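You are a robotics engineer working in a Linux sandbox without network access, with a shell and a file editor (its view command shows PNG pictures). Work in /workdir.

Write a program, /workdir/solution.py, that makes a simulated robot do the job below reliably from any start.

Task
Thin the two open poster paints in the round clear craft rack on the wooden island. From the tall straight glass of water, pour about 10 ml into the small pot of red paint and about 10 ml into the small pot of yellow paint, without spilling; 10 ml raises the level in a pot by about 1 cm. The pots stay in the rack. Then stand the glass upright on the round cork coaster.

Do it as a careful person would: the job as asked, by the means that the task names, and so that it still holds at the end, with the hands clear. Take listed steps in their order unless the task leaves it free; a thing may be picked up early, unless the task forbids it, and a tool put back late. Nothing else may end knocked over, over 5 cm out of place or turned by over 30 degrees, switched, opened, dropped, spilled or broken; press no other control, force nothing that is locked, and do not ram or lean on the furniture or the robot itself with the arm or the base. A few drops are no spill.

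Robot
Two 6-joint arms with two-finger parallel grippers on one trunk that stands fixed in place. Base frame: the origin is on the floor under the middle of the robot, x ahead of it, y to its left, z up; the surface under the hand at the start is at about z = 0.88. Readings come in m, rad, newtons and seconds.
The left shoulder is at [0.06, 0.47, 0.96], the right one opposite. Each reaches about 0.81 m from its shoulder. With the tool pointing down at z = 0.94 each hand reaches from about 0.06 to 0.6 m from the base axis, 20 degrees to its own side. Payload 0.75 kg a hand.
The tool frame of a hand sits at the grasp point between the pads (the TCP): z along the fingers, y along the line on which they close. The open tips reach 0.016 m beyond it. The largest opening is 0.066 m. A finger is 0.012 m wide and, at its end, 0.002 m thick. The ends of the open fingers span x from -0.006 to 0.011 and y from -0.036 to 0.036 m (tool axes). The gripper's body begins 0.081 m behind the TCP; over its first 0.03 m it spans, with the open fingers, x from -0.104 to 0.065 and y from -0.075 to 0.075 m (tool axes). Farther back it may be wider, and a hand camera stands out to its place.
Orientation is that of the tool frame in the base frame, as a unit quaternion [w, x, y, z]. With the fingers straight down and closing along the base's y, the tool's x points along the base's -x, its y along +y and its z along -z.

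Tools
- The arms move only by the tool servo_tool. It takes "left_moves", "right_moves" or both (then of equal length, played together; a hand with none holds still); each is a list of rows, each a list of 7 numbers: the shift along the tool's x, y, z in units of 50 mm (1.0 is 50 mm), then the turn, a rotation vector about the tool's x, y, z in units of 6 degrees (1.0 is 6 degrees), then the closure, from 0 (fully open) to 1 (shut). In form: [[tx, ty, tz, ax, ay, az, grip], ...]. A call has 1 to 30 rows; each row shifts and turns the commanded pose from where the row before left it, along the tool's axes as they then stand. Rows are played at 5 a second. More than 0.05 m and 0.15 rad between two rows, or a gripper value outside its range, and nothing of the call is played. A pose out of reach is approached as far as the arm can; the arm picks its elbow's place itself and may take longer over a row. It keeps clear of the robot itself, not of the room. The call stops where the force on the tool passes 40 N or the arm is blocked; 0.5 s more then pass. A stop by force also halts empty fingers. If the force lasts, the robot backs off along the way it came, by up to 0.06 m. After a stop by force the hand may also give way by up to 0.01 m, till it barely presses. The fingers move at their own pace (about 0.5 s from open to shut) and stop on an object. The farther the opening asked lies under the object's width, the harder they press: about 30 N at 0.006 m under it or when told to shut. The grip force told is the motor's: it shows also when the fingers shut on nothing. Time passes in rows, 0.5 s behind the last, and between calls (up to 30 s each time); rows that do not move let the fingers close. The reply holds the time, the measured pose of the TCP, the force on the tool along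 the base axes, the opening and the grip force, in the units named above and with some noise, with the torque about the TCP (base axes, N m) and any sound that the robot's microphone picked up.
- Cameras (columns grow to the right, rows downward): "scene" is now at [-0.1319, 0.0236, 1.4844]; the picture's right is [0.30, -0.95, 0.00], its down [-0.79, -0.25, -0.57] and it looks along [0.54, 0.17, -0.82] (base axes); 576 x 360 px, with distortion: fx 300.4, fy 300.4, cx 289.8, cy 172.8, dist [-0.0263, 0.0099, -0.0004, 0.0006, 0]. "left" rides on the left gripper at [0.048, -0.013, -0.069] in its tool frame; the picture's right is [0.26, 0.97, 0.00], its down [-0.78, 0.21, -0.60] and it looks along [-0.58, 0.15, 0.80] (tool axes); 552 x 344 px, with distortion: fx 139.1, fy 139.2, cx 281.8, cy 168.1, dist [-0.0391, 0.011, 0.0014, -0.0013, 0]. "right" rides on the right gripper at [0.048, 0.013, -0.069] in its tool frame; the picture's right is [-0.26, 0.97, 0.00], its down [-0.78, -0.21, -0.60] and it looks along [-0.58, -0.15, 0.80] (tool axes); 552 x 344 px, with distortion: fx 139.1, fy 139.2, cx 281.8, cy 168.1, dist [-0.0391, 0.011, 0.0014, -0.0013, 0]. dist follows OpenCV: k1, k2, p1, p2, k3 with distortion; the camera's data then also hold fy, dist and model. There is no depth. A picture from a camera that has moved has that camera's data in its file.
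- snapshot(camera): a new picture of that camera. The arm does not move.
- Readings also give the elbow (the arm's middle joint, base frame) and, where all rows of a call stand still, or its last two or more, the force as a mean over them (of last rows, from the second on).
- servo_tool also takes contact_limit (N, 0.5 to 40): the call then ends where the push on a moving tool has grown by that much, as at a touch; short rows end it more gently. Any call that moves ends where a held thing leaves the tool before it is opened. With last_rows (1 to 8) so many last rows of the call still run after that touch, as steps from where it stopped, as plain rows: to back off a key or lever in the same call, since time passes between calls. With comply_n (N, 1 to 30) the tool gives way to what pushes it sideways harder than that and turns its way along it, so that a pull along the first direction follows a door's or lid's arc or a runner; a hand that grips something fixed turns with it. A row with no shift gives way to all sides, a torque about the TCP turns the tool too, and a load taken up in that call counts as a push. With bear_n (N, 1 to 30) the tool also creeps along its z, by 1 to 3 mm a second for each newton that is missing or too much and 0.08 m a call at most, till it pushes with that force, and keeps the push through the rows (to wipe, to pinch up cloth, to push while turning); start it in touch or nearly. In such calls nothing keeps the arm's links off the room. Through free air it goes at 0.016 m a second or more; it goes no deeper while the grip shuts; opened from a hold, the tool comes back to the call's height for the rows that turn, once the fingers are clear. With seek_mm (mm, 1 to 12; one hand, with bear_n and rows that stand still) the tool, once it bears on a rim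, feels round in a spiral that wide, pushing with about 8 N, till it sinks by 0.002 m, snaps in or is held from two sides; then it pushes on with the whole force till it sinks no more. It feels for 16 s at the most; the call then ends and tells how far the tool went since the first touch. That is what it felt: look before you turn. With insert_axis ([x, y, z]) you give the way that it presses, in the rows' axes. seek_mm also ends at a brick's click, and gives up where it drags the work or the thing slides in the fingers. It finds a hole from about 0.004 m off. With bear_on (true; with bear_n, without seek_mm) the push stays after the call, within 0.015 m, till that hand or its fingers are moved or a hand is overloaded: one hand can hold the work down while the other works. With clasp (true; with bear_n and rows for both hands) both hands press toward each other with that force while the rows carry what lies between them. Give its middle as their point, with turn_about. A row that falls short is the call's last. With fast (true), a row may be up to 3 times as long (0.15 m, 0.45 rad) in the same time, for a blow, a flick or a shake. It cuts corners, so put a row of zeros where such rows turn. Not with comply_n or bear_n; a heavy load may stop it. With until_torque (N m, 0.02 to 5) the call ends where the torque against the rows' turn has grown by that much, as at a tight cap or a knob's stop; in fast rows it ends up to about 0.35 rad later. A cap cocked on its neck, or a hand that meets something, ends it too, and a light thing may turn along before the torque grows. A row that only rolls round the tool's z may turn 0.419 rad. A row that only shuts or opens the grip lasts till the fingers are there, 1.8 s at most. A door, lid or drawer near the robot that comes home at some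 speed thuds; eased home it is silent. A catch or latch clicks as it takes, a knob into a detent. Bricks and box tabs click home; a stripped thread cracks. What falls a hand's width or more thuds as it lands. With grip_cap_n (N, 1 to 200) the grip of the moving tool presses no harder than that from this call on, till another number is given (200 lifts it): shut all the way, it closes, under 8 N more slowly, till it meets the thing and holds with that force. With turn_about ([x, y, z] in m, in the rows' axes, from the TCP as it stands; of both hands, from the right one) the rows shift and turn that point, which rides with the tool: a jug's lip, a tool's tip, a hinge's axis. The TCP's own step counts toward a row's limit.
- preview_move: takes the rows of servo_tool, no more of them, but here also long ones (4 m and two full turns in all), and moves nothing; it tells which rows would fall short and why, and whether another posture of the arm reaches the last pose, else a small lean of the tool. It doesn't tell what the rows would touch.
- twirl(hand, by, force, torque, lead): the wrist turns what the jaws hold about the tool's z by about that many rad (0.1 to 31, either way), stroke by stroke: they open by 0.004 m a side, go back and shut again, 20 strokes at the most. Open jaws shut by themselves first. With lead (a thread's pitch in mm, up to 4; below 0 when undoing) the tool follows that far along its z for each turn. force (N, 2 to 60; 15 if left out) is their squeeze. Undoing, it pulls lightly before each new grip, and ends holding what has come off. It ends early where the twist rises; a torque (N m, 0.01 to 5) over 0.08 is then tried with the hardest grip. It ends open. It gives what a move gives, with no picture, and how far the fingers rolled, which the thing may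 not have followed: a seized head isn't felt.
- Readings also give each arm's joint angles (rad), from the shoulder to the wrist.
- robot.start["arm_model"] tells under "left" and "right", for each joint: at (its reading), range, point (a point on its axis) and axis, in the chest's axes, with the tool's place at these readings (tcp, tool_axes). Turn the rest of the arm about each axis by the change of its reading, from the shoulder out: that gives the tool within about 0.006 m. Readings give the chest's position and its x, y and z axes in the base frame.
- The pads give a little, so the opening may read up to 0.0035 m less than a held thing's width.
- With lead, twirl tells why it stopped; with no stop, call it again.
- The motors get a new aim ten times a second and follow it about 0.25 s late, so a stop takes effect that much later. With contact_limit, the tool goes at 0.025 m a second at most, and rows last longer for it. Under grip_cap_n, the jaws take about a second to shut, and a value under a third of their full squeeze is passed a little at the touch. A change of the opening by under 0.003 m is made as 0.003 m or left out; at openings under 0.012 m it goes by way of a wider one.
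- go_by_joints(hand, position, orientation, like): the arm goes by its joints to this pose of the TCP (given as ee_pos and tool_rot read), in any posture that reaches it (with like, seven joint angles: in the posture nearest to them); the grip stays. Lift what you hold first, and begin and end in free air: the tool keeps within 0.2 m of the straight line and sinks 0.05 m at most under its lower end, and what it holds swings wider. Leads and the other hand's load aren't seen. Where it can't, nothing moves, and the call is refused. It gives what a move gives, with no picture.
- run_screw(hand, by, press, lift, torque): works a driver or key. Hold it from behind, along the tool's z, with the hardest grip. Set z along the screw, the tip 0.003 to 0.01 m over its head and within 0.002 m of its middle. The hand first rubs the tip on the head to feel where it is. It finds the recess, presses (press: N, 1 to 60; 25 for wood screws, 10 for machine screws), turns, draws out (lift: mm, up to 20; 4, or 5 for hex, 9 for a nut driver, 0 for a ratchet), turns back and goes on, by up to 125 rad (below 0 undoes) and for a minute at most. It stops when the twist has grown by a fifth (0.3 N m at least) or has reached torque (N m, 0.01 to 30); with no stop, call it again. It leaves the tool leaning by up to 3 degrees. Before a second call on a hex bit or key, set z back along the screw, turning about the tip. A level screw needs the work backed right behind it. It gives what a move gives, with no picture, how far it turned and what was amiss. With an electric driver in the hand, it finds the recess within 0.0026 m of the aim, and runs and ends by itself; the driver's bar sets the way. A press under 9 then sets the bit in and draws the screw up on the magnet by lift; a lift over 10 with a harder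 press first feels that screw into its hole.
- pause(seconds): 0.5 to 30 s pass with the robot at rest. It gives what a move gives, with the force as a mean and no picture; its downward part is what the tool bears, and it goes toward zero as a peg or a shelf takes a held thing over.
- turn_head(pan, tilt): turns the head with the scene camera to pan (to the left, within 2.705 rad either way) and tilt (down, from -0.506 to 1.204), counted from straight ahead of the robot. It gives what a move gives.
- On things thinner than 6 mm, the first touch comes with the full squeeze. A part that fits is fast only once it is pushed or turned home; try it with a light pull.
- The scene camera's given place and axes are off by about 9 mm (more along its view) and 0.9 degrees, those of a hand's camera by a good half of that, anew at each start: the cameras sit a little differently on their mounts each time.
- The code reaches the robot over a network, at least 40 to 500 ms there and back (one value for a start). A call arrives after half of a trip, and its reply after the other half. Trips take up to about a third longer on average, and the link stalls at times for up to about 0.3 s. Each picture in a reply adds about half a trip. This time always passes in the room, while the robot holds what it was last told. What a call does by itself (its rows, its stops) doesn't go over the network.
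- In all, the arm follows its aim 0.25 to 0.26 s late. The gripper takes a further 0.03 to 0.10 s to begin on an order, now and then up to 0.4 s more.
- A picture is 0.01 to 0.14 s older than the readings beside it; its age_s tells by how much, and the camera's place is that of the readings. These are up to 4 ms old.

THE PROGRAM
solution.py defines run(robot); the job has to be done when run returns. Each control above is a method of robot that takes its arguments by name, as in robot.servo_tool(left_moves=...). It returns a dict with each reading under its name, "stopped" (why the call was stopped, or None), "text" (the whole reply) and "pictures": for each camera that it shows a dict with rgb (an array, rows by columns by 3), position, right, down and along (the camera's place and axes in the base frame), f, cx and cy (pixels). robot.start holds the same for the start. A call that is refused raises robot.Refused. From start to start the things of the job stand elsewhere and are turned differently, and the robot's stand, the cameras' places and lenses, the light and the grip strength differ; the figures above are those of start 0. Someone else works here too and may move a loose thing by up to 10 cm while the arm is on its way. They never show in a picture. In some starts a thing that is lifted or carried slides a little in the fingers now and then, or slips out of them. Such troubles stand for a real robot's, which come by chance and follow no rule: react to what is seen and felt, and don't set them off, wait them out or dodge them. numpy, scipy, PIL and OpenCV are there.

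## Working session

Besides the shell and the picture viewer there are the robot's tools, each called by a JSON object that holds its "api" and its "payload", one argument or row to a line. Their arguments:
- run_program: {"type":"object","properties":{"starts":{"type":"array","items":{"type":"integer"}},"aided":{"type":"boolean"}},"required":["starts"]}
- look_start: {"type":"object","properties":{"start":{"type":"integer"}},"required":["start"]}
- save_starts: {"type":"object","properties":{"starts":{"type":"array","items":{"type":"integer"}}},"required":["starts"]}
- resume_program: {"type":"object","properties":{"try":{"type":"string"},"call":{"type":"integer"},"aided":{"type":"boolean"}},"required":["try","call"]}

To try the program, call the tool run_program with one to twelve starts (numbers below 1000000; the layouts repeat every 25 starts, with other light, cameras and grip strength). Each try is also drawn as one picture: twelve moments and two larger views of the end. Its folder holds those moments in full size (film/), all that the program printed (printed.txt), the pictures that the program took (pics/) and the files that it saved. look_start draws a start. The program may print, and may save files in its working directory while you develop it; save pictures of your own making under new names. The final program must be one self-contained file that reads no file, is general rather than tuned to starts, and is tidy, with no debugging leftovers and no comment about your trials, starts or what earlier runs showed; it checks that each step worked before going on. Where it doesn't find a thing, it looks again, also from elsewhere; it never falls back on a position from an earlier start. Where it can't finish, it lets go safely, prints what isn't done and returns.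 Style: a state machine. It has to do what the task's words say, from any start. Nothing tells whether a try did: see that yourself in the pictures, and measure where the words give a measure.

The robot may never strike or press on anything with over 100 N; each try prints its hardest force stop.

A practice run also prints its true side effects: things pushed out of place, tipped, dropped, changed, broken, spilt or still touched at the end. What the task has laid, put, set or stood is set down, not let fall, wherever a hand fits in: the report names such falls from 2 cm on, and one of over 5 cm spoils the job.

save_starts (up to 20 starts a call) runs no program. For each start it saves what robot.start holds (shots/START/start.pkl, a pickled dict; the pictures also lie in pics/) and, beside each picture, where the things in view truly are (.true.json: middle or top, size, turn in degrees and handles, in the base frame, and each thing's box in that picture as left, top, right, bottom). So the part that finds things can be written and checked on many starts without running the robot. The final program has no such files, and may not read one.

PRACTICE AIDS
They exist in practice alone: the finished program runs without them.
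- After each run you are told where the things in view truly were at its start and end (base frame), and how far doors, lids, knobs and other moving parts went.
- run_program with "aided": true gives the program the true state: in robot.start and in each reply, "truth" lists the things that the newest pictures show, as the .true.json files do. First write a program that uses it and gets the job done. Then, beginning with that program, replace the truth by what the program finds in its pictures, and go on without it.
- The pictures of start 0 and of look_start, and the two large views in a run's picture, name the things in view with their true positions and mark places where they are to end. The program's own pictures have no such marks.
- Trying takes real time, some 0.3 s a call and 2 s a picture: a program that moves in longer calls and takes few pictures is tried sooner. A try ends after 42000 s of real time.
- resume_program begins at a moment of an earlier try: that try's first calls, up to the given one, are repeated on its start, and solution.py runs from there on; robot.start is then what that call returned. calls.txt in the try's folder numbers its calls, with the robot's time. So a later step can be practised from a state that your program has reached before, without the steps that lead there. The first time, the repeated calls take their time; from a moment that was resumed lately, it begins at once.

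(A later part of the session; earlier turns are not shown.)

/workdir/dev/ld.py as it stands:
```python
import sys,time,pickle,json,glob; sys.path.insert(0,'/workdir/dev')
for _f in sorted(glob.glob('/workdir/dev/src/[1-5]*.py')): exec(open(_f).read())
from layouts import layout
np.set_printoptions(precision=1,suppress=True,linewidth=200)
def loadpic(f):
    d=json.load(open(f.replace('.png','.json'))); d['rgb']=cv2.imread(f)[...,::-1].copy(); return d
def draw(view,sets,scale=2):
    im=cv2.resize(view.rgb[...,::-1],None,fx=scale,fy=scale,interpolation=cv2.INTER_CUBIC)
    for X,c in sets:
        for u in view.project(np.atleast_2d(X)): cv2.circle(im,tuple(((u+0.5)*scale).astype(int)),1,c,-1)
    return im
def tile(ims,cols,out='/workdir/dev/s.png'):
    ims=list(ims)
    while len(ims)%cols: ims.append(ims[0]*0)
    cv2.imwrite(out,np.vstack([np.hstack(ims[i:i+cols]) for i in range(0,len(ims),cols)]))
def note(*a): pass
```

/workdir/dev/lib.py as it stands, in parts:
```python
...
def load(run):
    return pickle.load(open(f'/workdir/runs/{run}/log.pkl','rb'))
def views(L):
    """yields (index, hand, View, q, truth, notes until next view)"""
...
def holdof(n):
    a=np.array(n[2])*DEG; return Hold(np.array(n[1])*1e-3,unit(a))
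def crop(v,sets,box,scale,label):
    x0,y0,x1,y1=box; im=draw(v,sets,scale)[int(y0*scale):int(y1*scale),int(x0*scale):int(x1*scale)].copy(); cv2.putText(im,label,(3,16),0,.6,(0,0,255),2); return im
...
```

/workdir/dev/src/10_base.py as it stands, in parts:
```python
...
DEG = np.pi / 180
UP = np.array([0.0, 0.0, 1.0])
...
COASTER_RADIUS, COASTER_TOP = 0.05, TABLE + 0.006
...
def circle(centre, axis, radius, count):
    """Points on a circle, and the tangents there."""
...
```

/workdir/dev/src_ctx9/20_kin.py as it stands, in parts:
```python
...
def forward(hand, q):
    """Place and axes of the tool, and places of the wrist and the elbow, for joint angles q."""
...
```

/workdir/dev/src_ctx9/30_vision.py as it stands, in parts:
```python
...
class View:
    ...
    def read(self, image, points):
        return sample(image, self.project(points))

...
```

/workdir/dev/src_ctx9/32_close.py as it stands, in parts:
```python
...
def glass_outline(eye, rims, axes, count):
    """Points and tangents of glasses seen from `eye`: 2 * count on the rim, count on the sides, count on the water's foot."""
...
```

{"api": "run_program", "payload": {
  "starts": [116,103,114,111,107,108,112,117,118,119],
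  "aided": true
}}

```text
start 116: the program ran to its end; ended at 99 s after 55 calls; force stops 0; side effects: none; picture: runs/025_start116/film.png
truly, at the start (base frame, m): tall glass middle [0.36, -0.232, 0.955], turned -8.0 degrees; poster paint pot middle [0.432, 0.108, 0.92], turned -90.0 degrees; poster paint pot middle [0.447, -0.03, 0.92], turned -90.0 degrees; coaster middle [0.714, -0.278, 0.883], turned -136.0 degrees; paint pot lid middle [0.35, 0.31, 0.886], turned -90.0 degrees; art brush middle [0.519, -0.067, 0.967], turned -90.0 degrees; paint pot lid middle [0.423, 0.013, 0.951], turned -90.0 degrees; wooden craft stick middle [0.497, -0.023, 0.983], turned -90.0 degrees; wooden craft stick middle [0.508, -0.024, 0.983], turned -90.0 degrees; wooden craft stick middle [0.519, -0.025, 0.984], turned -90.0 degrees; wooden craft stick middle [0.53, -0.025, 0.984], turned -90.0 degrees; poster paint pot middle [0.423, 0.013, 0.92], turned -90.0 degrees; paint pot lid middle [0.35, 0.25, 0.886], turned -90.0 degrees; paint pot lid middle [0.464, 0.03, 0.951], turned -90.0 degrees; paint pot lid middle [0.416, 0.06, 0.951], turned -90.0 degrees; poster paint pot middle [0.464, 0.03, 0.92], turned -90.0 degrees
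truly, at the end (base frame, m): tall glass middle [0.712, -0.28, 0.961], turned -82.0 degrees; poster paint pot middle [0.432, 0.108, 0.92], turned -90.0 degrees; poster paint pot middle [0.447, -0.03, 0.92], turned -90.0 degrees; coaster middle [0.714, -0.278, 0.883], turned -136.0 degrees; paint pot lid middle [0.35, 0.31, 0.886], turned -90.0 degrees; paint pot lid middle [0.35, 0.25, 0.886], turned -90.0 degrees; glue cap middle [0.518, 0.138, 1.029], turned -90.0 degrees
truly, parts that move: craft turntable turns from 0 (shut) to 360 (open) degrees: -0 at the start, -0 to -0 on the way, -0 at the end
Not done: the red paint has not got its 10 ml; the yellow paint has not got its 10 ml

start 103: the program ran to its end; ended at 93 s after 52 calls; force stops 0; side effects: none; picture: runs/025_start103/film.png
truly, at the start (base frame, m): tall glass middle [0.454, -0.276, 0.955], turned -28.0 degrees; poster paint pot middle [0.378, 0.137, 0.92], turned -90.0 degrees; poster paint pot middle [0.393, -0.001, 0.92], turned -90.0 degrees; coaster middle [0.664, -0.212, 0.883], turned 24.0 degrees; paint pot lid middle [0.35, 0.41, 0.886], turned -90.0 degrees; paint pot lid middle [0.35, 0.35, 0.886], turned -90.0 degrees; art brush middle [0.465, -0.038, 0.967], turned -90.0 degrees; wooden craft stick middle [0.443, 0.006, 0.983], turned -90.0 degrees; wooden craft stick middle [0.454, 0.005, 0.983], turned -90.0 degrees; wooden craft stick middle [0.465, 0.004, 0.984], turned -90.0 degrees; paint pot lid middle [0.369, 0.042, 0.951], turned -90.0 degrees; wooden craft stick middle [0.476, 0.004, 0.984], turned -90.0 degrees; poster paint pot middle [0.369, 0.042, 0.92], turned -90.0 degrees; glue cap middle [0.464, 0.167, 1.029], turned -90.0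 degrees; paint pot lid middle [0.41, 0.059, 0.951], turned -90.0 degrees; paint pot lid middle [0.362, 0.089, 0.951], turned -90.0 degrees
truly, at the end (base frame, m): tall glass middle [0.664, -0.209, 0.961], turned -75.0 degrees; poster paint pot middle [0.378, 0.137, 0.92], turned -90.0 degrees; poster paint pot middle [0.393, -0.001, 0.92], turned -90.0 degrees; coaster middle [0.664, -0.212, 0.883], turned 24.0 degrees; paint pot lid middle [0.35, 0.41, 0.886], turned -90.0 degrees; paint pot lid middle [0.35, 0.35, 0.886], turned -90.0 degrees; glue cap middle [0.464, 0.167, 1.029], turned -90.0 degrees; craft glue bottle middle [0.464, 0.167, 0.954], turned -90.0 degrees; glue cap middle [0.47, 0.099, 1.029], turned -90.0 degrees
truly, parts that move: craft turntable turns from 0 (shut) to 360 (open) degrees: -0 at the start, -0 to -0 on the way, -0 at the end
Not done: the red paint has not got its 10 ml; the yellow paint has not got its 10 ml

start 114: the program ran to its end; ended at 90 s after 55 calls; force stops 0; side effects: none; picture: runs/025_start114/film.png
truly, at the start (base frame, m): tall glass middle [0.408, -0.128, 0.955], turned -22.0 degrees; poster paint pot middle [0.43, 0.116, 0.92], turned -94.0 degrees; poster paint pot middle [0.443, -0.032, 0.92], turned -90.0 degrees; coaster middle [0.634, -0.225, 0.883], turned 166.0 degrees; paint pot lid middle [0.412, 0.058, 0.951], turned -90.0 degrees; paint pot lid middle [0.419, 0.011, 0.951], turned -90.0 degrees; poster paint pot middle [0.412, 0.058, 0.92], turned -90.0 degrees; glue cap middle [0.514, 0.136, 1.029], turned -90.0 degrees; glue cap middle [0.52, 0.068, 1.029], turned -90.0 degrees; paint pot lid middle [0.461, 0.028, 0.951], turned -90.0 degrees;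 poster paint pot middle [0.419, 0.011, 0.92], turned -90.0 degrees; wooden craft stick middle [0.493, -0.025, 0.983], turned -90.0 degrees; poster paint pot middle [0.461, 0.028, 0.92], turned -90.0 degrees; wooden craft stick middle [0.504, -0.026, 0.983], turned -90.0 degrees; glue cap middle [0.55, 0.029, 1.023], turned -90.0 degrees; wooden craft stick middle [0.515, -0.027, 0.984], turned -90.0 degrees
truly, at the end (base frame, m): tall glass middle [0.636, -0.219, 0.961], turned -67.0 degrees; poster paint pot middle [0.43, 0.116, 0.92], turned -94.0 degrees; poster paint pot middle [0.443, -0.032, 0.92], turned -90.0 degrees; coaster middle [0.635, -0.225, 0.883], turned 166.0 degrees; paint pot lid middle [0.4, 0.36, 0.886], turned -90.0 degrees; paint pot lid middle [0.4, 0.3, 0.886], turned -90.0 degrees; glue cap middle [0.514, 0.136, 1.029], turned -90.0 degrees
truly, parts that move: craft turntable turns from 0 (shut) to 360 (open) degrees: -0 at the start, -0 to -0 on the way, -0 at the end
Not done: the red paint has not got its 10 ml; the yellow paint has not got its 10 ml

start 111: the program ran to its end; ended at 230 s after 191 calls; force stops 0; side effects: none; picture: runs/025_start111/film.png
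truly, at the start (base frame, m): tall glass middle [0.484, -0.294, 0.955], turned 134.0 degrees; poster paint pot middle [0.422, 0.058, 0.92], turned -90.0 degrees; poster paint pot middle [0.437, -0.08, 0.92], turned -90.0 degrees; coaster middle [0.698, -0.268, 0.883], turned 28.0 degrees; paint pot lid middle [0.413, -0.037, 0.951], turned -90.0 degrees; wooden craft stick middle [0.487, -0.073, 0.983], turned -90.0 degrees; art brush middle [0.509, -0.117, 0.967], turned -90.0 degrees; wooden craft stick middle [0.498, -0.074, 0.983], turned -90.0 degrees; wooden craft stick middle [0.509, -0.075, 0.984], turned -90.0 degrees; wooden craft stick middle [0.52, -0.075, 0.984], turned -90.0 degrees; poster paint pot middle [0.413, -0.037, 0.92], turned -90.0 degrees; paint pot lid middle [0.406, 0.01, 0.951], turned -90.0 degrees; paint pot lid middle [0.454, -0.02, 0.951], turned -90.0 degrees; paint pot lid middle [0.3, 0.26, 0.886], turned -90.0 degrees; poster paint pot middle [0.406, 0.01, 0.92], turned -90.0 degrees; poster paint pot middle [0.454, -0.02, 0.92], turned -90.0 degrees
truly, at the end (base frame, m): tall glass middle [0.69, -0.287, 0.961], turned 43.0 degrees; poster paint pot middle [0.422, 0.058, 0.92], turned -90.0 degrees; poster paint pot middle [0.437, -0.08, 0.92], turned -90.0 degrees; coaster middle [0.698, -0.268, 0.883], turned 28.0 degrees; paint pot lid middle [0.3, 0.26, 0.886], turned -90.0 degrees
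truly, parts that move: craft turntable turns from 0 (shut) to 360 (open) degrees: -0 at the start, -0 to -0 on the way, -0 at the end
set_on_coaster: the glass does not stand on the coaster's middle
survey: the rack or the standing glass was not found
survey: the rack or the standing glass was not found
survey: the rack or the standing glass was not found
survey: the rack or the standing glass was not found
survey: the rack or the standing glass was not found
survey: the rack or the standing glass was not found
survey: the rack or the standing glass was not found
survey: the rack or the standing glass was not found
survey: the rack or the standing glass was not found
survey: the rack or the standing glass was not found
survey: the rack or the standing glass was not found
survey: the rack or the standing glass was not found
survey: the rack or the standing glass was not found
Not done: the red paint has not got its 10 ml; the yellow paint has not got its 10 ml; the glass is not on the coaster

start 107: the program ran to its end; ended at 98 s after 57 calls; force stops 0; side effects: none; picture: runs/025_start107/film.png
truly, at the start (base frame, m): tall glass middle [0.475, -0.211, 0.955], turned -56.0 degrees; poster paint pot middle [0.378, 0.08, 0.92], turned -90.0 degrees; poster paint pot middle [0.393, -0.058, 0.92], turned -90.0 degrees; coaster middle [0.594, -0.267, 0.883], turned 170.0 degrees; art brush middle [0.465, -0.095, 0.967], turned -90.0 degrees; wooden craft stick middle [0.443, -0.051, 0.983], turned -90.0 degrees; wooden craft stick middle [0.454, -0.052, 0.983], turned -90.0 degrees; wooden craft stick middle [0.465, -0.053, 0.984], turned -90.0 degrees; paint pot lid middle [0.369, -0.015, 0.951], turned -90.0 degrees; wooden craft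 stick middle [0.476, -0.053, 0.984], turned -90.0 degrees; paint pot lid middle [0.35, 0.41, 0.886], turned -90.0 degrees; paint pot lid middle [0.41, 0.002, 0.951], turned -90.0 degrees; poster paint pot middle [0.369, -0.015, 0.92], turned -90.0 degrees; paint pot lid middle [0.362, 0.032, 0.951], turned -90.0 degrees; paint pot lid middle [0.35, 0.35, 0.886], turned -90.0 degrees; glue cap middle [0.5, 0.003, 1.023], turned -90.0 degrees
truly, at the end (base frame, m): tall glass middle [0.593, -0.266, 0.961], turned -95.0 degrees; poster paint pot middle [0.378, 0.08, 0.92], turned -90.0 degrees; poster paint pot middle [0.393, -0.058, 0.92], turned -90.0 degrees; coaster middle [0.594, -0.267, 0.883], turned 170.0 degrees; paint pot lid middle [0.35, 0.41, 0.886], turned -90.0 degrees; paint pot lid middle [0.35, 0.35, 0.886], turned -90.0 degrees; glue cap middle [0.464, 0.11, 1.029], turned -90.0 degrees
truly, parts that move: craft turntable turns from 0 (shut) to 360 (open) degrees: -0 at the start, -0 to -0 on the way, -0 at the end
Not done: the red paint has not got its 10 ml; the yellow paint has not got its 10 ml

start 108: the program ran to its end; ended at 119 s after 72 calls; force stops 0; side effects: none; picture: runs/025_start108/film.png
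truly, at the start (base frame, m): tall glass middle [0.365, -0.331, 0.955], turned -114.0 degrees; poster paint pot middle [0.328, -0.031, 0.92], turned -90.0 degrees; poster paint pot middle [0.343, -0.169, 0.92], turned -90.0 degrees; coaster middle [0.518, -0.376, 0.883], turned -148.0 degrees; art brush middle [0.415, -0.206, 0.967], turned -90.0 degrees; wooden craft stick middle [0.393, -0.162, 0.983], turned -90.0 degrees; wooden craft stick middle [0.404, -0.163, 0.983], turned -90.0 degrees; wooden craft stick middle [0.415, -0.164, 0.984], turned -90.0 degrees; wooden craft stick middle [0.426, -0.164, 0.984], turned -90.0 degrees; paint pot lid middle [0.319, -0.126, 0.951], turned -90.0 degrees; glue cap middle [0.45, -0.108, 1.023], turned -90.0 degrees; paint pot lid middle [0.36, -0.109, 0.951], turned -90.0 degrees; green pencil middle [0.46, -0.146, 0.971], turned -90.0 degrees; paint pot lid middle [0.3, 0.31, 0.886], turned -90.0 degrees; glue cap middle [0.42, -0.069, 1.029], turned -90.0 degrees; green pencil middle [0.474, -0.151, 0.968], turned -90.0 degrees
truly, at the end (base frame, m): tall glass middle [0.521, -0.377, 0.961], turned -145.0 degrees; poster paint pot middle [0.328, -0.031, 0.92], turned -90.0 degrees; poster paint pot middle [0.343, -0.169, 0.92], turned -90.0 degrees; coaster middle [0.519, -0.375, 0.883], turned -148.0 degrees; art brush middle [0.415, -0.206, 0.967], turned -90.0 degrees; paint pot lid middle [0.3, 0.31, 0.886], turned -90.0 degrees; wooden craft stick middle [0.404, -0.163, 0.983], turned -90.0 degrees; wooden craft stick middle [0.393, -0.162, 0.983], turned -90.0 degrees; wooden craft stick middle [0.415, -0.164, 0.984], turned -90.0 degrees; wooden craft stick middle [0.426, -0.164, 0.984], turned -90.0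 degrees; paint pot lid middle [0.3, 0.25, 0.886], turned -90.0 degrees; glue cap middle [0.45, -0.108, 1.023], turned -90.0 degrees; green pencil middle [0.46, -0.146, 0.971], turned -90.0 degrees; green pencil middle [0.474, -0.151, 0.968], turned -90.0 degrees
truly, parts that move: craft turntable turns from 0 (shut) to 360 (open) degrees: -0 at the start, -0 to -0 on the way, -0 at the end
take: the glass may have been moved
Not done: the red paint has not got its 10 ml; the yellow paint has not got its 10 ml

start 112: the program ran to its end; ended at 90 s after 54 calls; force stops 0; side effects: none; picture: runs/025_start112/film.png
truly, at the start (base frame, m): tall glass middle [0.297, -0.317, 0.955], turned -170.0 degrees; poster paint pot middle [0.328, -0.001, 0.92], turned -90.0 degrees; poster paint pot middle [0.343, -0.139, 0.92], turned -90.0 degrees; coaster middle [0.462, -0.392, 0.883], turned -79.0 degrees; art brush middle [0.415, -0.176, 0.967], turned -90.0 degrees; paint pot lid middle [0.3, 0.31, 0.886], turned -90.0 degrees; wooden craft stick middle [0.393, -0.132, 0.983], turned -90.0 degrees; wooden craft stick middle [0.404, -0.133, 0.983], turned -90.0 degrees; wooden craft stick middle [0.415, -0.134, 0.984], turned -90.0 degrees; wooden craft stick middle [0.426, -0.134, 0.984], turned -90.0 degrees; paint pot lid middle [0.3, 0.25, 0.886], turned -90.0 degrees; green pencil middle [0.46, -0.116, 0.971], turned -90.0 degrees; green pencil middle [0.474, -0.121, 0.968], turned -90.0 degrees; paint pot lid middle [0.319, -0.096, 0.951], turned -90.0 degrees; glue cap middle [0.45, -0.078, 1.023], turned -90.0 degrees; paint pot lid middle [0.36, -0.079, 0.951], turned -90.0 degrees
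truly, at the end (base frame, m): tall glass middle [0.463, -0.392, 0.961], turned 152.0 degrees; poster paint pot middle [0.328, -0.001, 0.92], turned -90.0 degrees; poster paint pot middle [0.343, -0.139, 0.92], turned -90.0 degrees; coaster middle [0.463, -0.392, 0.883], turned -79.0 degrees; paint pot lid middle [0.3, 0.31, 0.886], turned -90.0 degrees; art brush middle [0.415, -0.176, 0.967], turned -90.0 degrees; paint pot lid middle [0.3, 0.25, 0.886], turned -90.0 degrees; wooden craft stick middle [0.404, -0.133, 0.983], turned -90.0 degrees; wooden craft stick middle [0.393, -0.132, 0.983], turned -90.0 degrees; wooden craft stick middle [0.415, -0.134, 0.984], turned -90.0 degrees; wooden craft stick middle [0.426, -0.134, 0.984], turned -90.0 degrees
Not done: the red paint has not got its 10 ml; the yellow paint has not got its 10 ml

start 117: the program ran to its end; ended at 97 s after 55 calls; force stops 0; side effects: none; picture: runs/025_start117/film.png
truly, at the start (base frame, m): tall glass middle [0.349, -0.183, 0.955], turned 106.0 degrees; poster paint pot middle [0.374, 0.215, 0.92], turned 1.0 degrees; poster paint pot middle [0.36, 0.07, 0.92], turned -90.0 degrees; coaster middle [0.5, -0.088, 0.883], turned -95.0 degrees; paint pot lid middle [0.329, 0.16, 0.951], turned -90.0 degrees; paint pot lid middle [0.336, 0.113, 0.951], turned -90.0 degrees; glue cap middle [0.437, 0.17, 1.029], turned -90.0 degrees; paint pot lid middle [0.377, 0.13, 0.951], turned -90.0 degrees; wooden craft stick middle [0.41, 0.077, 0.983], turned -90.0 degrees; glue cap middle [0.431, 0.238, 1.029], turned -90.0 degrees; wooden craft stick middle [0.421, 0.076, 0.983], turned -90.0 degrees; poster paint pot middle [0.329, 0.16, 0.92], turned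 -90.0 degrees; poster paint pot middle [0.336, 0.113, 0.92], turned -90.0 degrees; wooden craft stick middle [0.432, 0.075, 0.984], turned -90.0 degrees; glue cap middle [0.467, 0.131, 1.023], turned -90.0 degrees; wooden craft stick middle [0.443, 0.075, 0.984], turned -90.0 degrees
truly, at the end (base frame, m): tall glass middle [0.497, -0.092, 0.961], turned 66.0 degrees; poster paint pot middle [0.374, 0.215, 0.92], turned 1.0 degrees; poster paint pot middle [0.36, 0.07, 0.92], turned -90.0 degrees; coaster middle [0.5, -0.088, 0.883], turned -95.0 degrees; glue cap middle [0.431, 0.238, 1.029], turned -90.0 degrees; paint pot lid middle [0.35, 0.41, 0.886], turned -90.0 degrees; paint pot lid middle [0.35, 0.35, 0.886], turned -90.0 degrees; glue cap middle [0.437, 0.17, 1.029], turned -90.0 degrees; craft glue bottle middle [0.431, 0.238, 0.954], turned -90.0 degrees; glue cap middle [0.467, 0.131, 1.023], turned -90.0 degrees; paint pot lid middle [0.329, 0.16, 0.951], turned -90.0 degrees; tacky glue bottle middle [0.437, 0.17, 0.956], turned -90.0 degrees
truly, parts that move: craft turntable turns from 0 (shut) to 360 (open) degrees: -0 at the start, -0 to -0 on the way, -0 at the end
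Not done: the red paint has not got its 10 ml; the yellow paint has not got its 10 ml

start 118: the program ran to its end; ended at 82 s after 52 calls; force stops 0; side effects: none; picture: runs/025_start118/film.png
truly, at the start (base frame, m): tall glass middle [0.361, -0.31, 0.955], turned 104.0 degrees; poster paint pot middle [0.378, 0.015, 0.92], turned -90.0 degrees; poster paint pot middle [0.393, -0.123, 0.92], turned -90.0 degrees; coaster middle [0.6, -0.347, 0.883], turned -179.0 degrees; art brush middle [0.465, -0.16, 0.967], turned -90.0 degrees; wooden craft stick middle [0.443, -0.116, 0.983], turned -90.0 degrees; wooden craft stick middle [0.454, -0.117, 0.983], turned -90.0 degrees; wooden craft stick middle [0.465, -0.118, 0.984], turned -90.0 degrees; wooden craft stick middle [0.476, -0.118, 0.984], turned -90.0 degrees; paint pot lid middle [0.35, 0.31, 0.886], turned -90.0 degrees; paint pot lid middle [0.369, -0.08, 0.951], turned -90.0 degrees; green pencil middle [0.51, -0.1, 0.971], turned -90.0 degrees; paint pot lid middle [0.41, -0.063, 0.951], turned -90.0 degrees; glue cap middle [0.5, -0.062, 1.023], turned -90.0 degrees; poster paint pot middle [0.369, -0.08, 0.92], turned -90.0 degrees; green pencil middle [0.524, -0.105, 0.968], turned -90.0 degrees
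truly, at the end (base frame, m): tall glass middle [0.601, -0.346, 0.961], turned 53.0 degrees; poster paint pot middle [0.378, 0.015, 0.92], turned -90.0 degrees; poster paint pot middle [0.393, -0.123, 0.92], turned -90.0 degrees; coaster middle [0.6, -0.347, 0.883], turned -179.0 degrees; paint pot lid middle [0.35, 0.31, 0.886], turned -90.0 degrees; paint pot lid middle [0.35, 0.25, 0.886], turned -90.0 degrees; art brush middle [0.465, -0.16, 0.967], turned -90.0 degrees
truly, parts that move: craft turntable turns from 0 (shut) to 360 (open) degrees: -0 at the start, -0 to -0 on the way, -0 at the end
Not done: the red paint has not got its 10 ml; the yellow paint has not got its 10 ml

start 119: the program ran to its end; ended at 237 s after 204 calls; force stops 0; side effects: none; picture: runs/025_start119/film.png
truly, at the start (base frame, m): tall glass middle [0.362, -0.16, 0.955], turned 89.0 degrees; poster paint pot middle [0.438, 0.058, 0.92], turned -90.0 degrees; poster paint pot middle [0.453, -0.08, 0.92], turned -90.0 degrees; coaster middle [0.63, -0.269, 0.883], turned -96.0 degrees; paint pot lid middle [0.429, -0.037, 0.951], turned -90.0 degrees; wooden craft stick middle [0.503, -0.073, 0.983], turned -90.0 degrees; art brush middle [0.525, -0.117, 0.967], turned -90.0 degrees; wooden craft stick middle [0.514, -0.074, 0.983], turned -90.0 degrees; wooden craft stick middle [0.525, -0.075, 0.984], turned -90.0 degrees; poster paint pot middle [0.429, -0.037, 0.92], turned -90.0 degrees; paint pot lid middle [0.422, 0.01, 0.951], turned -90.0 degrees; wooden craft stick middle [0.536, -0.075, 0.984], turned -90.0 degrees; paint pot lid middle [0.47, -0.02, 0.951], turned -90.0 degrees; paint pot lid middle [0.3, 0.26, 0.886],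 turned -90.0 degrees; poster paint pot middle [0.422, 0.01, 0.92], turned -90.0 degrees; poster paint pot middle [0.47, -0.02, 0.92], turned -90.0 degrees
truly, at the end (base frame, m): tall glass middle [0.654, -0.257, 0.961], turned 29.0 degrees; poster paint pot middle [0.438, 0.058, 0.92], turned -90.0 degrees; poster paint pot middle [0.453, -0.08, 0.92], turned -90.0 degrees; coaster middle [0.63, -0.269, 0.883], turned -96.0 degrees; paint pot lid middle [0.3, 0.26, 0.886], turned -90.0 degrees
truly, parts that move: craft turntable turns from 0 (shut) to 360 (open) degrees: -0 at the start, -0 to -0 on the way, -0 at the end
set_on_coaster: the coaster is not under the glass
set_on_coaster: the coaster is not under the glass
set_on_coaster: the glass does not stand on the coaster's middle
survey: the rack or the standing glass was not found
survey: the rack or the standing glass was not found
survey: the rack or the standing glass was not found
survey: the rack or the standing glass was not found
survey: the rack or the standing glass was not found
survey: the rack or the standing glass was not found
survey: the rack or the standing glass was not found
survey: the rack or the standing glass was not found
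survey: the rack or the standing glass was not found
survey: the rack or the standing glass was not found
survey: the rack or the standing glass was not found
Not done: the red paint has not got its 10 ml; the yellow paint has not got its 10 ml; the glass is not on the coaster
```

```bash
cd /workdir/runs; for r in 025_start111 025_start119; do echo == $r; grep -v -E " play | route " $r/say.txt | cut -c1-170 | awk '/STATE set_on/{f=1} f' | head -70; done; for r in 025_*; do echo $r; grep -E " lean | placed | touch " $r/say.txt | cut -c18-120; done | head -90
```

```text
== 025_start111
  49.9  100 #89 STATE set_on_coaster
  55.5  113 #95 hold [ 40.5     0.719 -21.668] [56.713  0.493 -8.137] 0.43
  55.5  113 #96 coaster [ 688.87  -270.089  876.524] 0.718
  60.1  122 #101 hold [ 40.696   0.64  -21.711] [56.654  0.703 -8.521] 0.393
  60.1  122 #102 coaster [ 685.62  -270.089  876.524] 0.691
  60.1  124 #105 hold [ 40.719   0.449 -21.743] [56.646  0.558 -8.585] 0.396
  67.3  136 #114 lower [ 1.38   0.97  16.722] False
  68.5  139 #117 lower [-0.063  2.122  7.684] False
  69.8  141 #120 lower [0.212 2.185 3.113] False
  71.0  143 #123 lower [1.012 2.032 3.406] False
  72.2  145 #126 lower [1.021 2.565 2.424] True
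  73.0  149 #131 hold [ 40.891  -0.762 -20.842] [56.745  0.518 -7.91 ] 0.402
  73.0  149 #132 coaster [ 684.87  -268.339  879.233] 0.716
  73.0  149 #133 touch [-4.536 -2.839  0.   ]
  76.1  156 #138 lean 4.471 [ 9.14   1.328 -1.139] [-1.934  3.04 ] 0.395
  77.8  161 #143 lean 0.098 [10.623 -1.634 -3.383] [-0.152  2.049] 0.344
  79.4  164 #148 lean -0.252 [10.065 -3.658 -2.384] [-0.547  1.602] 0.348
  81.0  169 #153 lean 3.203 [ 9.808 -8.237 -1.169] [-0.807  0.719] 0.389
  82.6  173 #158 lean 1.79 [  8.535 -13.018  -2.993] [0.918 2.111] 0.391
  86.4  180 #163 rim [ 682.667 -285.756 1022.456] [2.486 1.671] 0.517 True
  86.4  180 #164 placed [ 6.5  20.25  0.  ] 0.625
  86.4  180 #165 TROUBLE the glass does not stand on the coaster's middle 
  86.4  180 #166 STATE recover
  91.4  184 #171 STATE survey
 104.8  199 #181 rack 0.614 0.435 0.348 0.017
 104.8  199 #182 glass [ 0.705 -0.285  0.88 ] 0.502
 104.8  199 #183 coaster from head [ 0.705 -0.261  0.886] 0.267
 106.8  202 #186 glass [ 0.71  -0.291  0.88 ] 0.514
 106.8  202 #187 coaster from head [0.606 0.429 0.886] 0.249
 108.9  205 #190 glass [ 0.705 -0.28   0.88 ] 0.518
 108.9  205 #191 coaster from head [ 0.699 -0.257  0.886] 0.291
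 110.8  207 #194 glass [ 0.715 -0.29   0.88 ] 0.541
 110.8  208 #195 coaster from head [ 0.709 -0.264  0.886] 0.26
 112.8  210 #198 glass [0.573 0.426 0.88 ] 0.433
 112.8  210 #199 coaster from head [ 0.7   -0.261  0.886] 0.265
 112.8  210 #200 TROUBLE the rack or the standing glass was not found 
 112.8  210 #201 STATE recover
 112.8  210 #202 STATE survey
 114.6  212 #205 rack 0.603 0.436 0.351 0.017
 114.6  212 #206 glass [ 0.704 -0.285  0.88 ] 0.511
 114.6  213 #207 coaster from head [ 0.703 -0.261  0.886] 0.277
 116.5  215 #210 glass [ 0.711 -0.291  0.88 ] 0.513
 116.5  215 #211 coaster from head [ 0.708 -0.267  0.886] 0.245
 118.6  218 #214 glass [ 0.7  -0.28  0.88] 0.537
 118.6  218 #215 coaster from head [ 0.699 -0.257  0.886] 0.295
 120.5  220 #218 glass [ 0.71  -0.287  0.88 ] 0.527
 120.5  221 #219 coaster from head [ 0.709 -0.263  0.886] 0.249
 122.5  223 #222 glass [0.575 0.425 0.88 ] 0.435
 122.5  223 #223 coaster from head [ 0.699 -0.263  0.886] 0.273
 122.5  223 #224 TROUBLE the rack or the standing glass was not found 
 122.5  223 #225 STATE recover
 122.5  223 #226 STATE survey
 124.3  225 #229 rack 0.601 0.435 0.36 0.017
 124.3  226 #230 glass [ 0.704 -0.285  0.88 ] 0.519
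 124.3  226 #231 coaster from head [ 0.703 -0.261  0.886] 0.279
 126.2  228 #234 glass [ 0.711 -0.292  0.88 ] 0.523
 126.2  228 #235 coaster from head [ 0.706 -0.266  0.886] 0.25
 128.3  231 #238 glass [ 0.704 -0.28   0.88 ] 0.521
 128.3  231 #239 coaster from head [ 0.7   -0.255  0.886] 0.284
 130.2  234 #242 glass [ 0.713 -0.289  0.88 ] 0.516
 130.2  234 #243 coaster from head [ 0.709 -0.263  0.886] 0.262
 132.1  236 #246 glass [0.574 0.426 0.88 ] 0.436
 132.1  237 #247 coaster from head [ 0.699 -0.261  0.886] 0.28
 132.1  237 #248 TROUBLE the rack or the standing glass was not found 
 132.1  237 #249 STATE recover
 132.1  237 #250 STATE survey
 133.9  239 #253 rack 0.611 0.435 0.346 0.0
 133.9  239 #254 glass [ 0.704 -0.285  0.88 ] 0.52
 133.9  239 #255 coaster from head [ 0.705 -0.261  0.886] 0.274
 135.8  242 #258 glass [ 0.71  -0.291  0.88 ] 0.532
== 025_start119
  39.2   86 #69 STATE set_on_coaster
  46.5  102 #77 hold [14.452  0.411 -9.76 ] [ 55.104   0.421 -15.689] 0.626
  46.5  102 #78 coaster [ 637.834 -268.296  891.445] 0.34
  46.5  102 #79 TROUBLE the coaster is not under the glass 
  46.5  102 #80 STATE recover
  46.5  105 #83 hold [14.53   0.429 -9.847] [ 55.108   0.521 -15.674] 0.619
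  46.5  105 #84 STATE survey
  54.6  119 #90 rack 0.565 0.446 0.31 0.0
  54.6  119 #91 coaster from head [ 0.631 -0.276  0.886] 0.513
  54.6  119 #92 STATE choose
  54.6  119 #93 STATE set_on_coaster
  61.7  132 #101 hold [ 12.011   0.49  -13.025] [ 54.501   0.589 -17.666] 0.609
  61.7  132 #102 coaster [ 637.084 -268.796  891.445] 0.336
  61.7  132 #103 TROUBLE the coaster is not under the glass 
  61.7  132 #104 STATE recover
  61.7  134 #107 hold [ 11.898   0.766 -13.072] [ 54.453   1.214 -17.782] 0.609
  61.7  134 #108 STATE survey
  69.8  149 #114 rack 0.564 0.447 0.309 0.0
  69.8  150 #115 coaster from head [ 0.631 -0.276  0.886] 0.518
  69.8  150 #116 STATE choose
  69.8  150 #117 STATE set_on_coaster
  76.9  166 #125 hold [ -1.21    1.083 -13.834] [ 52.075   1.902 -23.819] 0.726
  76.9  166 #126 coaster [ 637.584 -269.796  891.445] 0.384
  79.6  172 #131 hold [ -0.931   1.062 -13.854] [ 52.516   1.882 -22.832] 0.693
  79.6  172 #132 coaster [ 644.084 -261.296  891.445] 0.394
  79.6  174 #135 hold [ -0.453   0.955 -14.065] [ 52.959   2.199 -21.755] 0.679
  85.9  186 #144 lower [-1.08   1.961 12.655] False
  87.1  187 #147 lower [-0.52   1.519  7.508] False
  88.2  190 #150 lower [-0.038  1.688  0.69 ] False
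  89.4  192 #153 lower [-0.469  1.882 -0.648] False
  90.6  194 #156 lower [-0.524  2.99  -0.769] True
  91.4  197 #161 hold [ -0.5     0.917 -13.9  ] [ 53.18    2.303 -21.198] 0.707
  91.4  198 #162 coaster [ 638.334 -270.046  890.802] 0.613
  91.4  198 #163 touch [ -7.492 -14.753   0.   ]
  93.7  203 #168 hold [ -0.404   0.985 -13.917] [ 53.284   2.48  -20.916] 0.69
  99.2  212 #177 lower [-0.36  -0.637 16.525] False
 100.4  215 #180 lower [ 0.243 -0.499 10.933] False
 101.5  216 #183 lower [-0.262 -0.373  4.587] False
 102.7  218 #186 lower [-0.252 -0.383  0.081] False
 103.9  220 #189 lower [-0.267 -0.028  0.432] False
 105.0  222 #192 lower [-0.433  0.139  0.213] True
 105.8  225 #197 hold [  0.013   0.926 -13.873] [ 53.962   2.21  -19.132] 0.691
 105.8  225 #198 coaster [ 657.084 -254.796  890.057] 0.498
 105.8  225 #199 touch [14.74  11.579  0.   ]
 108.0  230 #204 hold [  0.054   0.925 -13.979] [ 53.894   2.414 -19.298] 0.696
 114.3  240 #213 lower [-0.358  1.354 12.055] False
 115.5  242 #216 lower [0.123 1.089 7.567] False
 116.7  243 #219 lower [0.047 1.421 1.755] False
 117.8  245 #222 lower [-0.007  1.842  0.445] False
 119.0  247 #225 lower [0.34  1.922 1.214] True
 119.8  250 #230 hold [ -0.527   0.889 -13.559] [ 53.77    2.584 -19.618] 0.655
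 119.8  250 #231 coaster [ 638.334 -270.296  890.136] 0.641
 119.8  250 #232 touch [-21.379 -19.802   0.   ]
 121.6  253 #237 lean -0.016 [ 0.123  0.896 -1.179] [-3.964 -3.522] 0.67
 123.0  255 #242 lean -0.034 [ 0.038  0.845 -1.504] [-4.232 -3.188] 0.682
 124.4  257 #247 lean -0.581 [ 0.065  1.042 -1.805] [-5.338 -4.782] 0.669
 125.8  259 #252 lean 0.281 [ 0.606  0.771 -3.371] [-7.563 -8.287] 0.645
 127.2  262 #257 lean 0.147 [ 1.165  2.367 -5.338] [-11.013 -13.364] 0.609
 130.8  266 #262 rim [ 658.873 -258.509 1037.839] [-3.921 -6.062] 0.471 True
 130.8  266 #263 placed [-41.5  -37.25   0.  ] 0.557
 130.8  266 #264 TROUBLE the glass does not stand on the coaster's middle 
 130.8  266 #265 STATE recover
 135.5  271 #270 STATE survey
 147.9  284 #280 rack 0.567 0.443 0.311 0.0
 147.9  284 #281 glass [ 0.66  -0.265  0.88 ] 0.527
 147.9  284 #282 coaster from head [ 0.63  -0.276  0.886] 0.433
 149.7  287 #285 glass [ 0.659 -0.27   0.88 ] 0.503
 151.4  289 #288 glass [ 0.665 -0.261  0.88 ] 0.497
 153.0  291 #291 glass [ 0.669 -0.272  0.88 ] 0.531
 154.6  293 #294 glass [0.554 0.405 0.88 ] 0.429
025_start103
touch [-3.147 -4.52   0.   ]
lean -4.096 [ 0.499  9.409 -2.839] [-2.56  -0.068] 0.461
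lean -1.998 [ 0.151 10.167 -1.872] [-2.905 -0.141] 0.438
lean 0.393 [ 0.195 12.743 -2.718] [-3.881 -0.548] 0.449
lean -0.658 [ 0.27  10.841 -2.196] [-3.339  0.407] 0.42
lean 1.51 [ 1.764 10.737 -2.63 ] [-2.448  0.591] 0.408
placed [ 1.   -4.75  0.  ] 0.746
025_start107
touch [ 0.778 -7.31   0.   ]
lean 1.295 [-2.758 -8.607 -2.729] [ 1.914 -7.095] 0.566
lean 0.473 [-2.893 -8.649 -2.992] [ 2.197 -7.676] 0.572
lean 0.413 [-2.933 -8.317 -2.366] [ 2.456 -7.687] 0.585
lean -0.372 [-2.478 -7.983 -2.561] [ 2.426 -8.267] 0.535
lean 0.1 [-2.072 -7.58  -2.44 ] [ 2.325 -9.276] 0.54
placed [-0.25 -6.25  0.  ] 0.751
025_start108
touch [  2.121 -11.409   0.   ]
touch [-1.037  0.782  0.   ]
lean -0.292 [-1.439 -2.337 -0.283] [-1.159 -9.121] 0.555
lean -0.241 [-1.547 -2.521 -0.531] [-1.281 -9.102] 0.564
lean 0.254 [-1.358 -2.016 -0.558] [-1.227 -9.418] 0.531
lean -1.758 [-0.493 -0.664  0.278] [-0.947 -9.87 ] 0.529
lean 0.523 [-0.166  1.317  0.89 ] [ -1.898 -10.787] 0.502
placed [-3.75 -5.25  0.  ] 0.776
025_start111
touch [-4.536 -2.839  0.   ]
lean 4.471 [ 9.14   1.328 -1.139] [-1.934  3.04 ] 0.395
lean 0.098 [10.623 -1.634 -3.383] [-0.152  2.049] 0.344
lean -0.252 [10.065 -3.658 -2.384] [-0.547  1.602] 0.348
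lean 3.203 [ 9.808 -8.237 -1.169] [-0.807  0.719] 0.389
lean 1.79 [  8.535 -13.018  -2.993] [0.918 2.111] 0.391
placed [ 6.5  20.25  0.  ] 0.625
025_start112
touch [-3.068 -2.805  0.   ]
lean -3.837 [-3.989  2.363 -0.619] [-0.869 -3.622] 0.525
lean -1.826 [-3.949  2.484 -0.822] [-1.226 -3.628] 0.51
lean 0.325 [-3.964  2.681 -1.071] [-1.393 -3.87 ] 0.481
lean -0.263 [-3.019  4.783 -1.272] [-1.388 -4.464] 0.457
lean 1.421 [-2.325  5.744 -2.88 ] [-1.878 -4.823] 0.461
placed [-1.5 -5.5  0. ] 0.733
025_start114
touch [-2.469 -5.043  0.   ]
lean -1.773 [-1.624  0.177 -0.333] [-0.266 -0.33 ] 0.45
lean -0.077 [-1.894 -0.019 -0.497] [-0.349 -0.373] 0.468
lean 0.384 [-1.986 -0.088 -0.304] [-0.336 -0.428] 0.477
lean 0.532 [-1.513 -0.622  0.439] [-0.32  -0.481] 0.485
lean -0.672 [-1.245 -0.733  0.84 ] [ 0.092 -0.573] 0.458
placed [ 1.   -1.75  0.  ] 0.595
025_start116
touch [-0.993  0.244  0.   ]
lean -0.152 [-6.865 -6.278  0.024] [ 1.615 -2.897] 0.534
lean -0.173 [-7.146 -6.224  0.11 ] [ 1.673 -2.906] 0.54
lean 0.346 [-7.454 -6.056 -1.182] [ 2.119 -3.394] 0.508
lean -0.453 [-6.826 -5.652 -0.982] [ 2.001 -4.115] 0.536
lean 0.197 [-7.244 -5.465 -0.392] [ 1.05  -4.382] 0.543
placed [ 0.5  -0.25  0.  ] 0.626
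025_start117
touch [ 2.031 -1.931  0.   ]
lean -0.317 [ -1.736 -11.118  -2.387] [5.035 0.571] 0.369
lean 0.026 [ -0.981 -14.025  -2.719] [ 6.239 -1.313] 0.47
lean 0.667 [ -1.333 -14.412  -3.393] [ 5.247 -1.858] 0.497
lean -1.365 [ -2.228 -14.168  -2.535] [ 5.209 -3.363] 0.548
lean 1.268 [ -2.148 -13.291  -4.278] [ 5.268 -4.293] 0.554
placed [ 3.25 -0.    0.  ] 0.77
025_start118
touch [-0.241 -0.343  0.   ]
lean -0.215 [-1.384 -2.889 -1.429] [ 1.417 -5.567] 0.594
lean -0.268 [-1.673 -2.637 -1.554] [ 1.421 -5.691] 0.604
lean 0.384 [-1.374 -2.472 -1.081] [ 0.932 -5.854] 0.604
lean -1.009 [-1.824 -1.581 -1.69 ] [-0.424 -6.317] 0.565
lean 0.042 [-2.06   0.21  -1.606] [-0.491 -6.639] 0.536
placed [-2.75 -4.75  0.  ] 0.784
025_start119
touch [ -7.492 -14.753   0.   ]
touch [14.74  11.579  0.   ]
touch [-21.379 -19.802   0.   ]
lean -0.016 [ 0.123  0.896 -1.179] [-3.964 -3.522] 0.67
lean -0.034 [ 0.038  0.845 -1.504] [-4.232 -3.188] 0.682
lean -0.581 [ 0.065  1.042 -1.805] [-5.338 -4.782] 0.669
lean 0.281 [ 0.606  0.771 -3.371] [-7.563 -8.287] 0.645
lean 0.147 [ 1.165  2.367 -5.338] [-11.013 -13.364] 0.609
placed [-41.5  -37.25   0.  ] 0.557
```

```bash
cd /workdir/dev && cat lib.py gv2.py; grep -v -E " play | route " ../runs/025_start111/say.txt | cut -c1-150 | sed -n 1,32p;  grep -E " hold | rim | aside" ../runs/025_start119/say.txt | cut -c1-150 | sed -n 1,22p
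```

```text
exec(open('/workdir/dev/ld.py').read())
def load(run):
    return pickle.load(open(f'/workdir/runs/{run}/log.pkl','rb'))
def views(L):
    """yields (index, hand, View, q, truth, notes until next view)"""
    out=[]
    for i,e in enumerate(L):
        if e[0]=='view':
            j=i-1
            while L[j][0]!='snapshot': j-=1
            rep=L[j][2]; notes=[]
            for f in L[i+1:]:
                if f[0]=='note': notes.append(f[1])
                else: break
            out.append((i+1,e[1],View(rep['pictures'][e[1]],e[2],e[3]),e[4],rep.get('truth',[]),notes))
    return out
def holdof(n):
    a=np.array(n[2])*DEG; return Hold(np.array(n[1])*1e-3,unit(a))
def crop(v,sets,box,scale,label):
    x0,y0,x1,y1=box; im=draw(v,sets,scale)[int(y0*scale):int(y1*scale),int(x0*scale):int(x1*scale)].copy(); cv2.putText(im,label,(3,16),0,.6,(0,0,255),2); return im
COL=[(0,0,220),(0,150,0),(220,0,0),(0,150,220),(180,0,180),(150,150,0),(0,0,0),(120,120,120),(0,80,140),(255,120,120),(90,200,90),(200,100,255)]
def plot(series,title='',W=520,H=380):
    """series: (x,y,colour index,marker)"""
    im=np.full((H,W,3),255,np.uint8); series=[s for s in series if len(s[0])]
    X=np.concatenate([s[0] for s in series]); Y=np.concatenate([s[1] for s in series]); x0,x1,y0,y1=X.min(),X.max()+1e-9,Y.min(),Y.max()+1e-9
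    fx=lambda x:int(45+(x-x0)/(x1-x0)*(W-60)); fy=lambda y:int(H-25-(y-y0)/(y1-y0)*(H-50))
    def ticks(a,b):
        st=10**np.floor(np.log10((b-a)/4)); st*=[m for m in (1,2,5,10) if (b-a)/(st*m)<=9][0]; return np.arange(np.ceil(a/st)*st,b,st)
    for t in ticks(x0,x1): cv2.line(im,(fx(t),20),(fx(t),H-20),(225,)*3); cv2.putText(im,'%g'%round(t,4),(fx(t)-12,H-5),0,.4,(0,0,0))
    for t in ticks(y0,y1): cv2.line(im,(40,fy(t)),(W,fy(t)),(225,)*3); cv2.putText(im,'%g'%round(t,4),(2,fy(t)+4),0,.4,(0,0,0))
    for x,y,c,m in series:
        P=[(fx(a),fy(b)) for a,b in zip(x,y)]
        if m=='-': cv2.polylines(im,[np.array(P)],False,COL[c%12],1,cv2.LINE_AA)
        else:
            for p in P: cv2.drawMarker(im,p,COL[c%12],{'^':cv2.MARKER_TRIANGLE_UP,'v':cv2.MARKER_TILTED_CROSS,'+':cv2.MARKER_CROSS}[m],7)
    cv2.putText(im,title,(50,14),0,.5,(0,0,0)); return im
__name__="lib"; exec(open("/workdir/dev/gtest.py").read())
sc=float(sys.argv[1]); ims=[]
for a in sys.argv[2:]:
    run,idx=a.split(':'); A=wet(run); 
    for k in idx.split(','):
        f=min(A,key=lambda f:abs(f['i']-int(k)))
        ims.append(crop(f['v'],[(pot_outline(f['v'].place,f['m'],f['ax'])[0][::2],(0,255,0)),(circle(f['rim'],f['ga'],RIM_RADIUS,16)[0],(255,0,0))],(20,0,360,220),sc,run[9:]+' '+str(f['i'])))
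tile(ims,int(1700/340/sc))
   0.0    0 #2 STATE survey
   7.0    9 #9 rack 0.621 0.435 0.353 -0.017
   7.0   10 #10 glass [ 0.495 -0.291  0.88 ] 1.069
   7.0   10 #11 coaster from head [ 0.706 -0.261  0.886] 0.372
   7.0   10 #12 STATE choose
   7.0   10 #13 STATE take
   7.0   10 #14 stance Stance(azimuth=np.float64(1.5707963267948966), flip=np.float64(1.0), before=array([-0.19 ,  0.433,  1.639,  1.296,  1.633,  1.0
  14.6   19 #21 mount right [ 41.     14.65  -67.035]
  14.6   21 #23 sight [ -2.88    1.911 -16.891] [ 1.021 -4.965] 0.605 True
  14.6   21 #24 stance Stance(azimuth=np.float64(1.7453292519943295), flip=np.float64(1.0), before=array([-0.161,  0.557,  1.426,  1.238,  1.784,  1.0
  18.1   28 #30 rim [ 484.711 -291.685 1024.837] [ 5.367 -7.423] 0.457 True
  22.4   34 #35 rim [ 477.559 -283.958 1015.665] [1.614 3.069] 0.401 True
  22.4   34 #36 aside [-24.417  -4.624  50.787]
  25.2   39 #41 rim [ 476.594 -272.651 1013.515] [1.916 0.286] 0.421 True
  25.2   39 #42 aside [-6.69   1.532 39.774]
  27.7   45 #47 rim [ 479.278 -276.562 1014.74 ] [3.369 0.584] 0.452 True
  27.7   45 #48 aside [-8.103  1.766 22.991]
  30.5   50 #53 rim [ 467.474 -276.183 1013.977] [-0.604  0.313] 0.445 True
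  30.5   50 #54 aside [-8.271 -8.726 32.26 ]
  32.9   55 #59 rim [ 460.781 -277.868 1015.262] [-3.126  0.161] 0.469 True
  32.9   55 #60 aside [-9.086 -6.662 30.173]
  35.3   60 #65 rim [ 454.675 -275.632 1017.303] [-3.762  2.648] 0.446 True
  35.3   60 #66 aside [-2.846 -6.443 19.281]
  38.7   71 #71 rim [ 457.233 -280.162 1020.524] [-5.799  3.682] 0.484 True
  38.7   71 #72 aside [  1.601   2.389 -10.464]
  43.7   86 #77 hold [ 40.37    1.765 -20.067] [56.644  0.329 -8.612] 0.487
  46.0   92 #82 hold [ 40.285   0.223 -19.481] [56.533  0.364 -9.309] 0.493
  49.9  100 #87 hold [ 40.418   0.527 -19.248] [56.508  0.456 -9.459] 0.485
  49.9  100 #88 STATE choose
  49.9  100 #89 STATE set_on_coaster
  55.5  113 #95 hold [ 40.5     0.719 -21.668] [56.713  0.493 -8.137] 0.43
  55.5  113 #96 coaster [ 688.87  -270.089  876.524] 0.718
  16.3   24 #28 rim [ 365.902 -162.686 1037.222] [ 1.549 -3.766] 0.507 True
  20.3   31 #33 rim [ 366.343 -162.91  1037.49 ] [ 1.157 -3.471] 0.516 True
  20.3   31 #34 aside [-17.094  -0.051  43.131]
  22.5   37 #39 rim [ 367.043 -164.305 1037.063] [-0.476 -2.158] 0.547 True
  22.5   37 #40 aside [-9.762  0.073 25.856]
  24.9   44 #45 rim [ 366.957 -164.644 1035.53 ] [-0.694 -1.975] 0.566 True
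  24.9   44 #46 aside [-5.148 -0.37  15.578]
  28.1   54 #51 rim [ 366.643 -163.876 1035.445] [ 0.626 -4.707] 0.607 True
  28.1   54 #52 aside [-0.742 -0.539 -1.92 ]
  32.9   61 #57 hold [ 37.785  -0.144 -12.005] [ 56.036  -0.53  -11.935] 0.653
  35.5   77 #62 hold [15.263 -0.123 -8.029] [ 55.578  -0.69  -13.909] 0.666
  39.2   86 #67 hold [15.134 -0.444 -7.906] [ 55.516  -0.841 -14.147] 0.641
  46.5  102 #77 hold [14.452  0.411 -9.76 ] [ 55.104   0.421 -15.689] 0.626
  46.5  105 #83 hold [14.53   0.429 -9.847] [ 55.108   0.521 -15.674] 0.619
  61.7  132 #101 hold [ 12.011   0.49  -13.025] [ 54.501   0.589 -17.666] 0.609
  61.7  134 #107 hold [ 11.898   0.766 -13.072] [ 54.453   1.214 -17.782] 0.609
  76.9  166 #125 hold [ -1.21    1.083 -13.834] [ 52.075   1.902 -23.819] 0.726
  79.6  172 #131 hold [ -0.931   1.062 -13.854] [ 52.516   1.882 -22.832] 0.693
  79.6  174 #135 hold [ -0.453   0.955 -14.065] [ 52.959   2.199 -21.755] 0.679
  91.4  197 #161 hold [ -0.5     0.917 -13.9  ] [ 53.18    2.303 -21.198] 0.707
  93.7  203 #168 hold [ -0.404   0.985 -13.917] [ 53.284   2.48  -20.916] 0.69
 105.8  225 #197 hold [  0.013   0.926 -13.873] [ 53.962   2.21  -19.132] 0.691
```

```bash
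cd /workdir/dev && cat > sv.py <<'EOF'
# sv SCALE RUN:idx,..  : hand views with the glass fit that followed
exec(open('/workdir/dev/lib.py').read())
sc=float(sys.argv[1]); ims=[]
for a in sys.argv[2:]:
    run,idx=a.split(':'); L=load(run); A=views(L)
    for k in idx.split(','):
        i,h,v,q,tr,notes=min(A,key=lambda f:abs(f[0]-int(k))); sets=[]; p,R=forward(h,q)[:2]
        for n in notes:
            if n[0]=='rim': 
                ax=np.array(n[2])*DEG; ax=np.r_[ax,np.sqrt(1-ax@ax)]; sets.append((glass_outline(v.place,np.array(n[1])[None]*1e-3,ax[None],16)[0][0],(0,255,0)))
            if n[0]=='hold':
                hd=holdof(n); sets.append((glass_outline(v.place,(p+R@hd.rim)[None],(R@hd.axis)[None],16)[0][0],(255,0,0)))
            if n[0]=='coaster': sets.append((circle(np.array(n[1])*1e-3,UP,COASTER_RADIUS,40)[0],(0,0,255)))
        ims.append(crop(v,sets,(60,0,500,344),sc,run[9:]+' '+str(i)))
tile(ims,int(1800/440/sc))
EOF
python sv.py 1.35 025_start111:30,35,41,47,53,65,71,77,131
```

```text
(no output)
```

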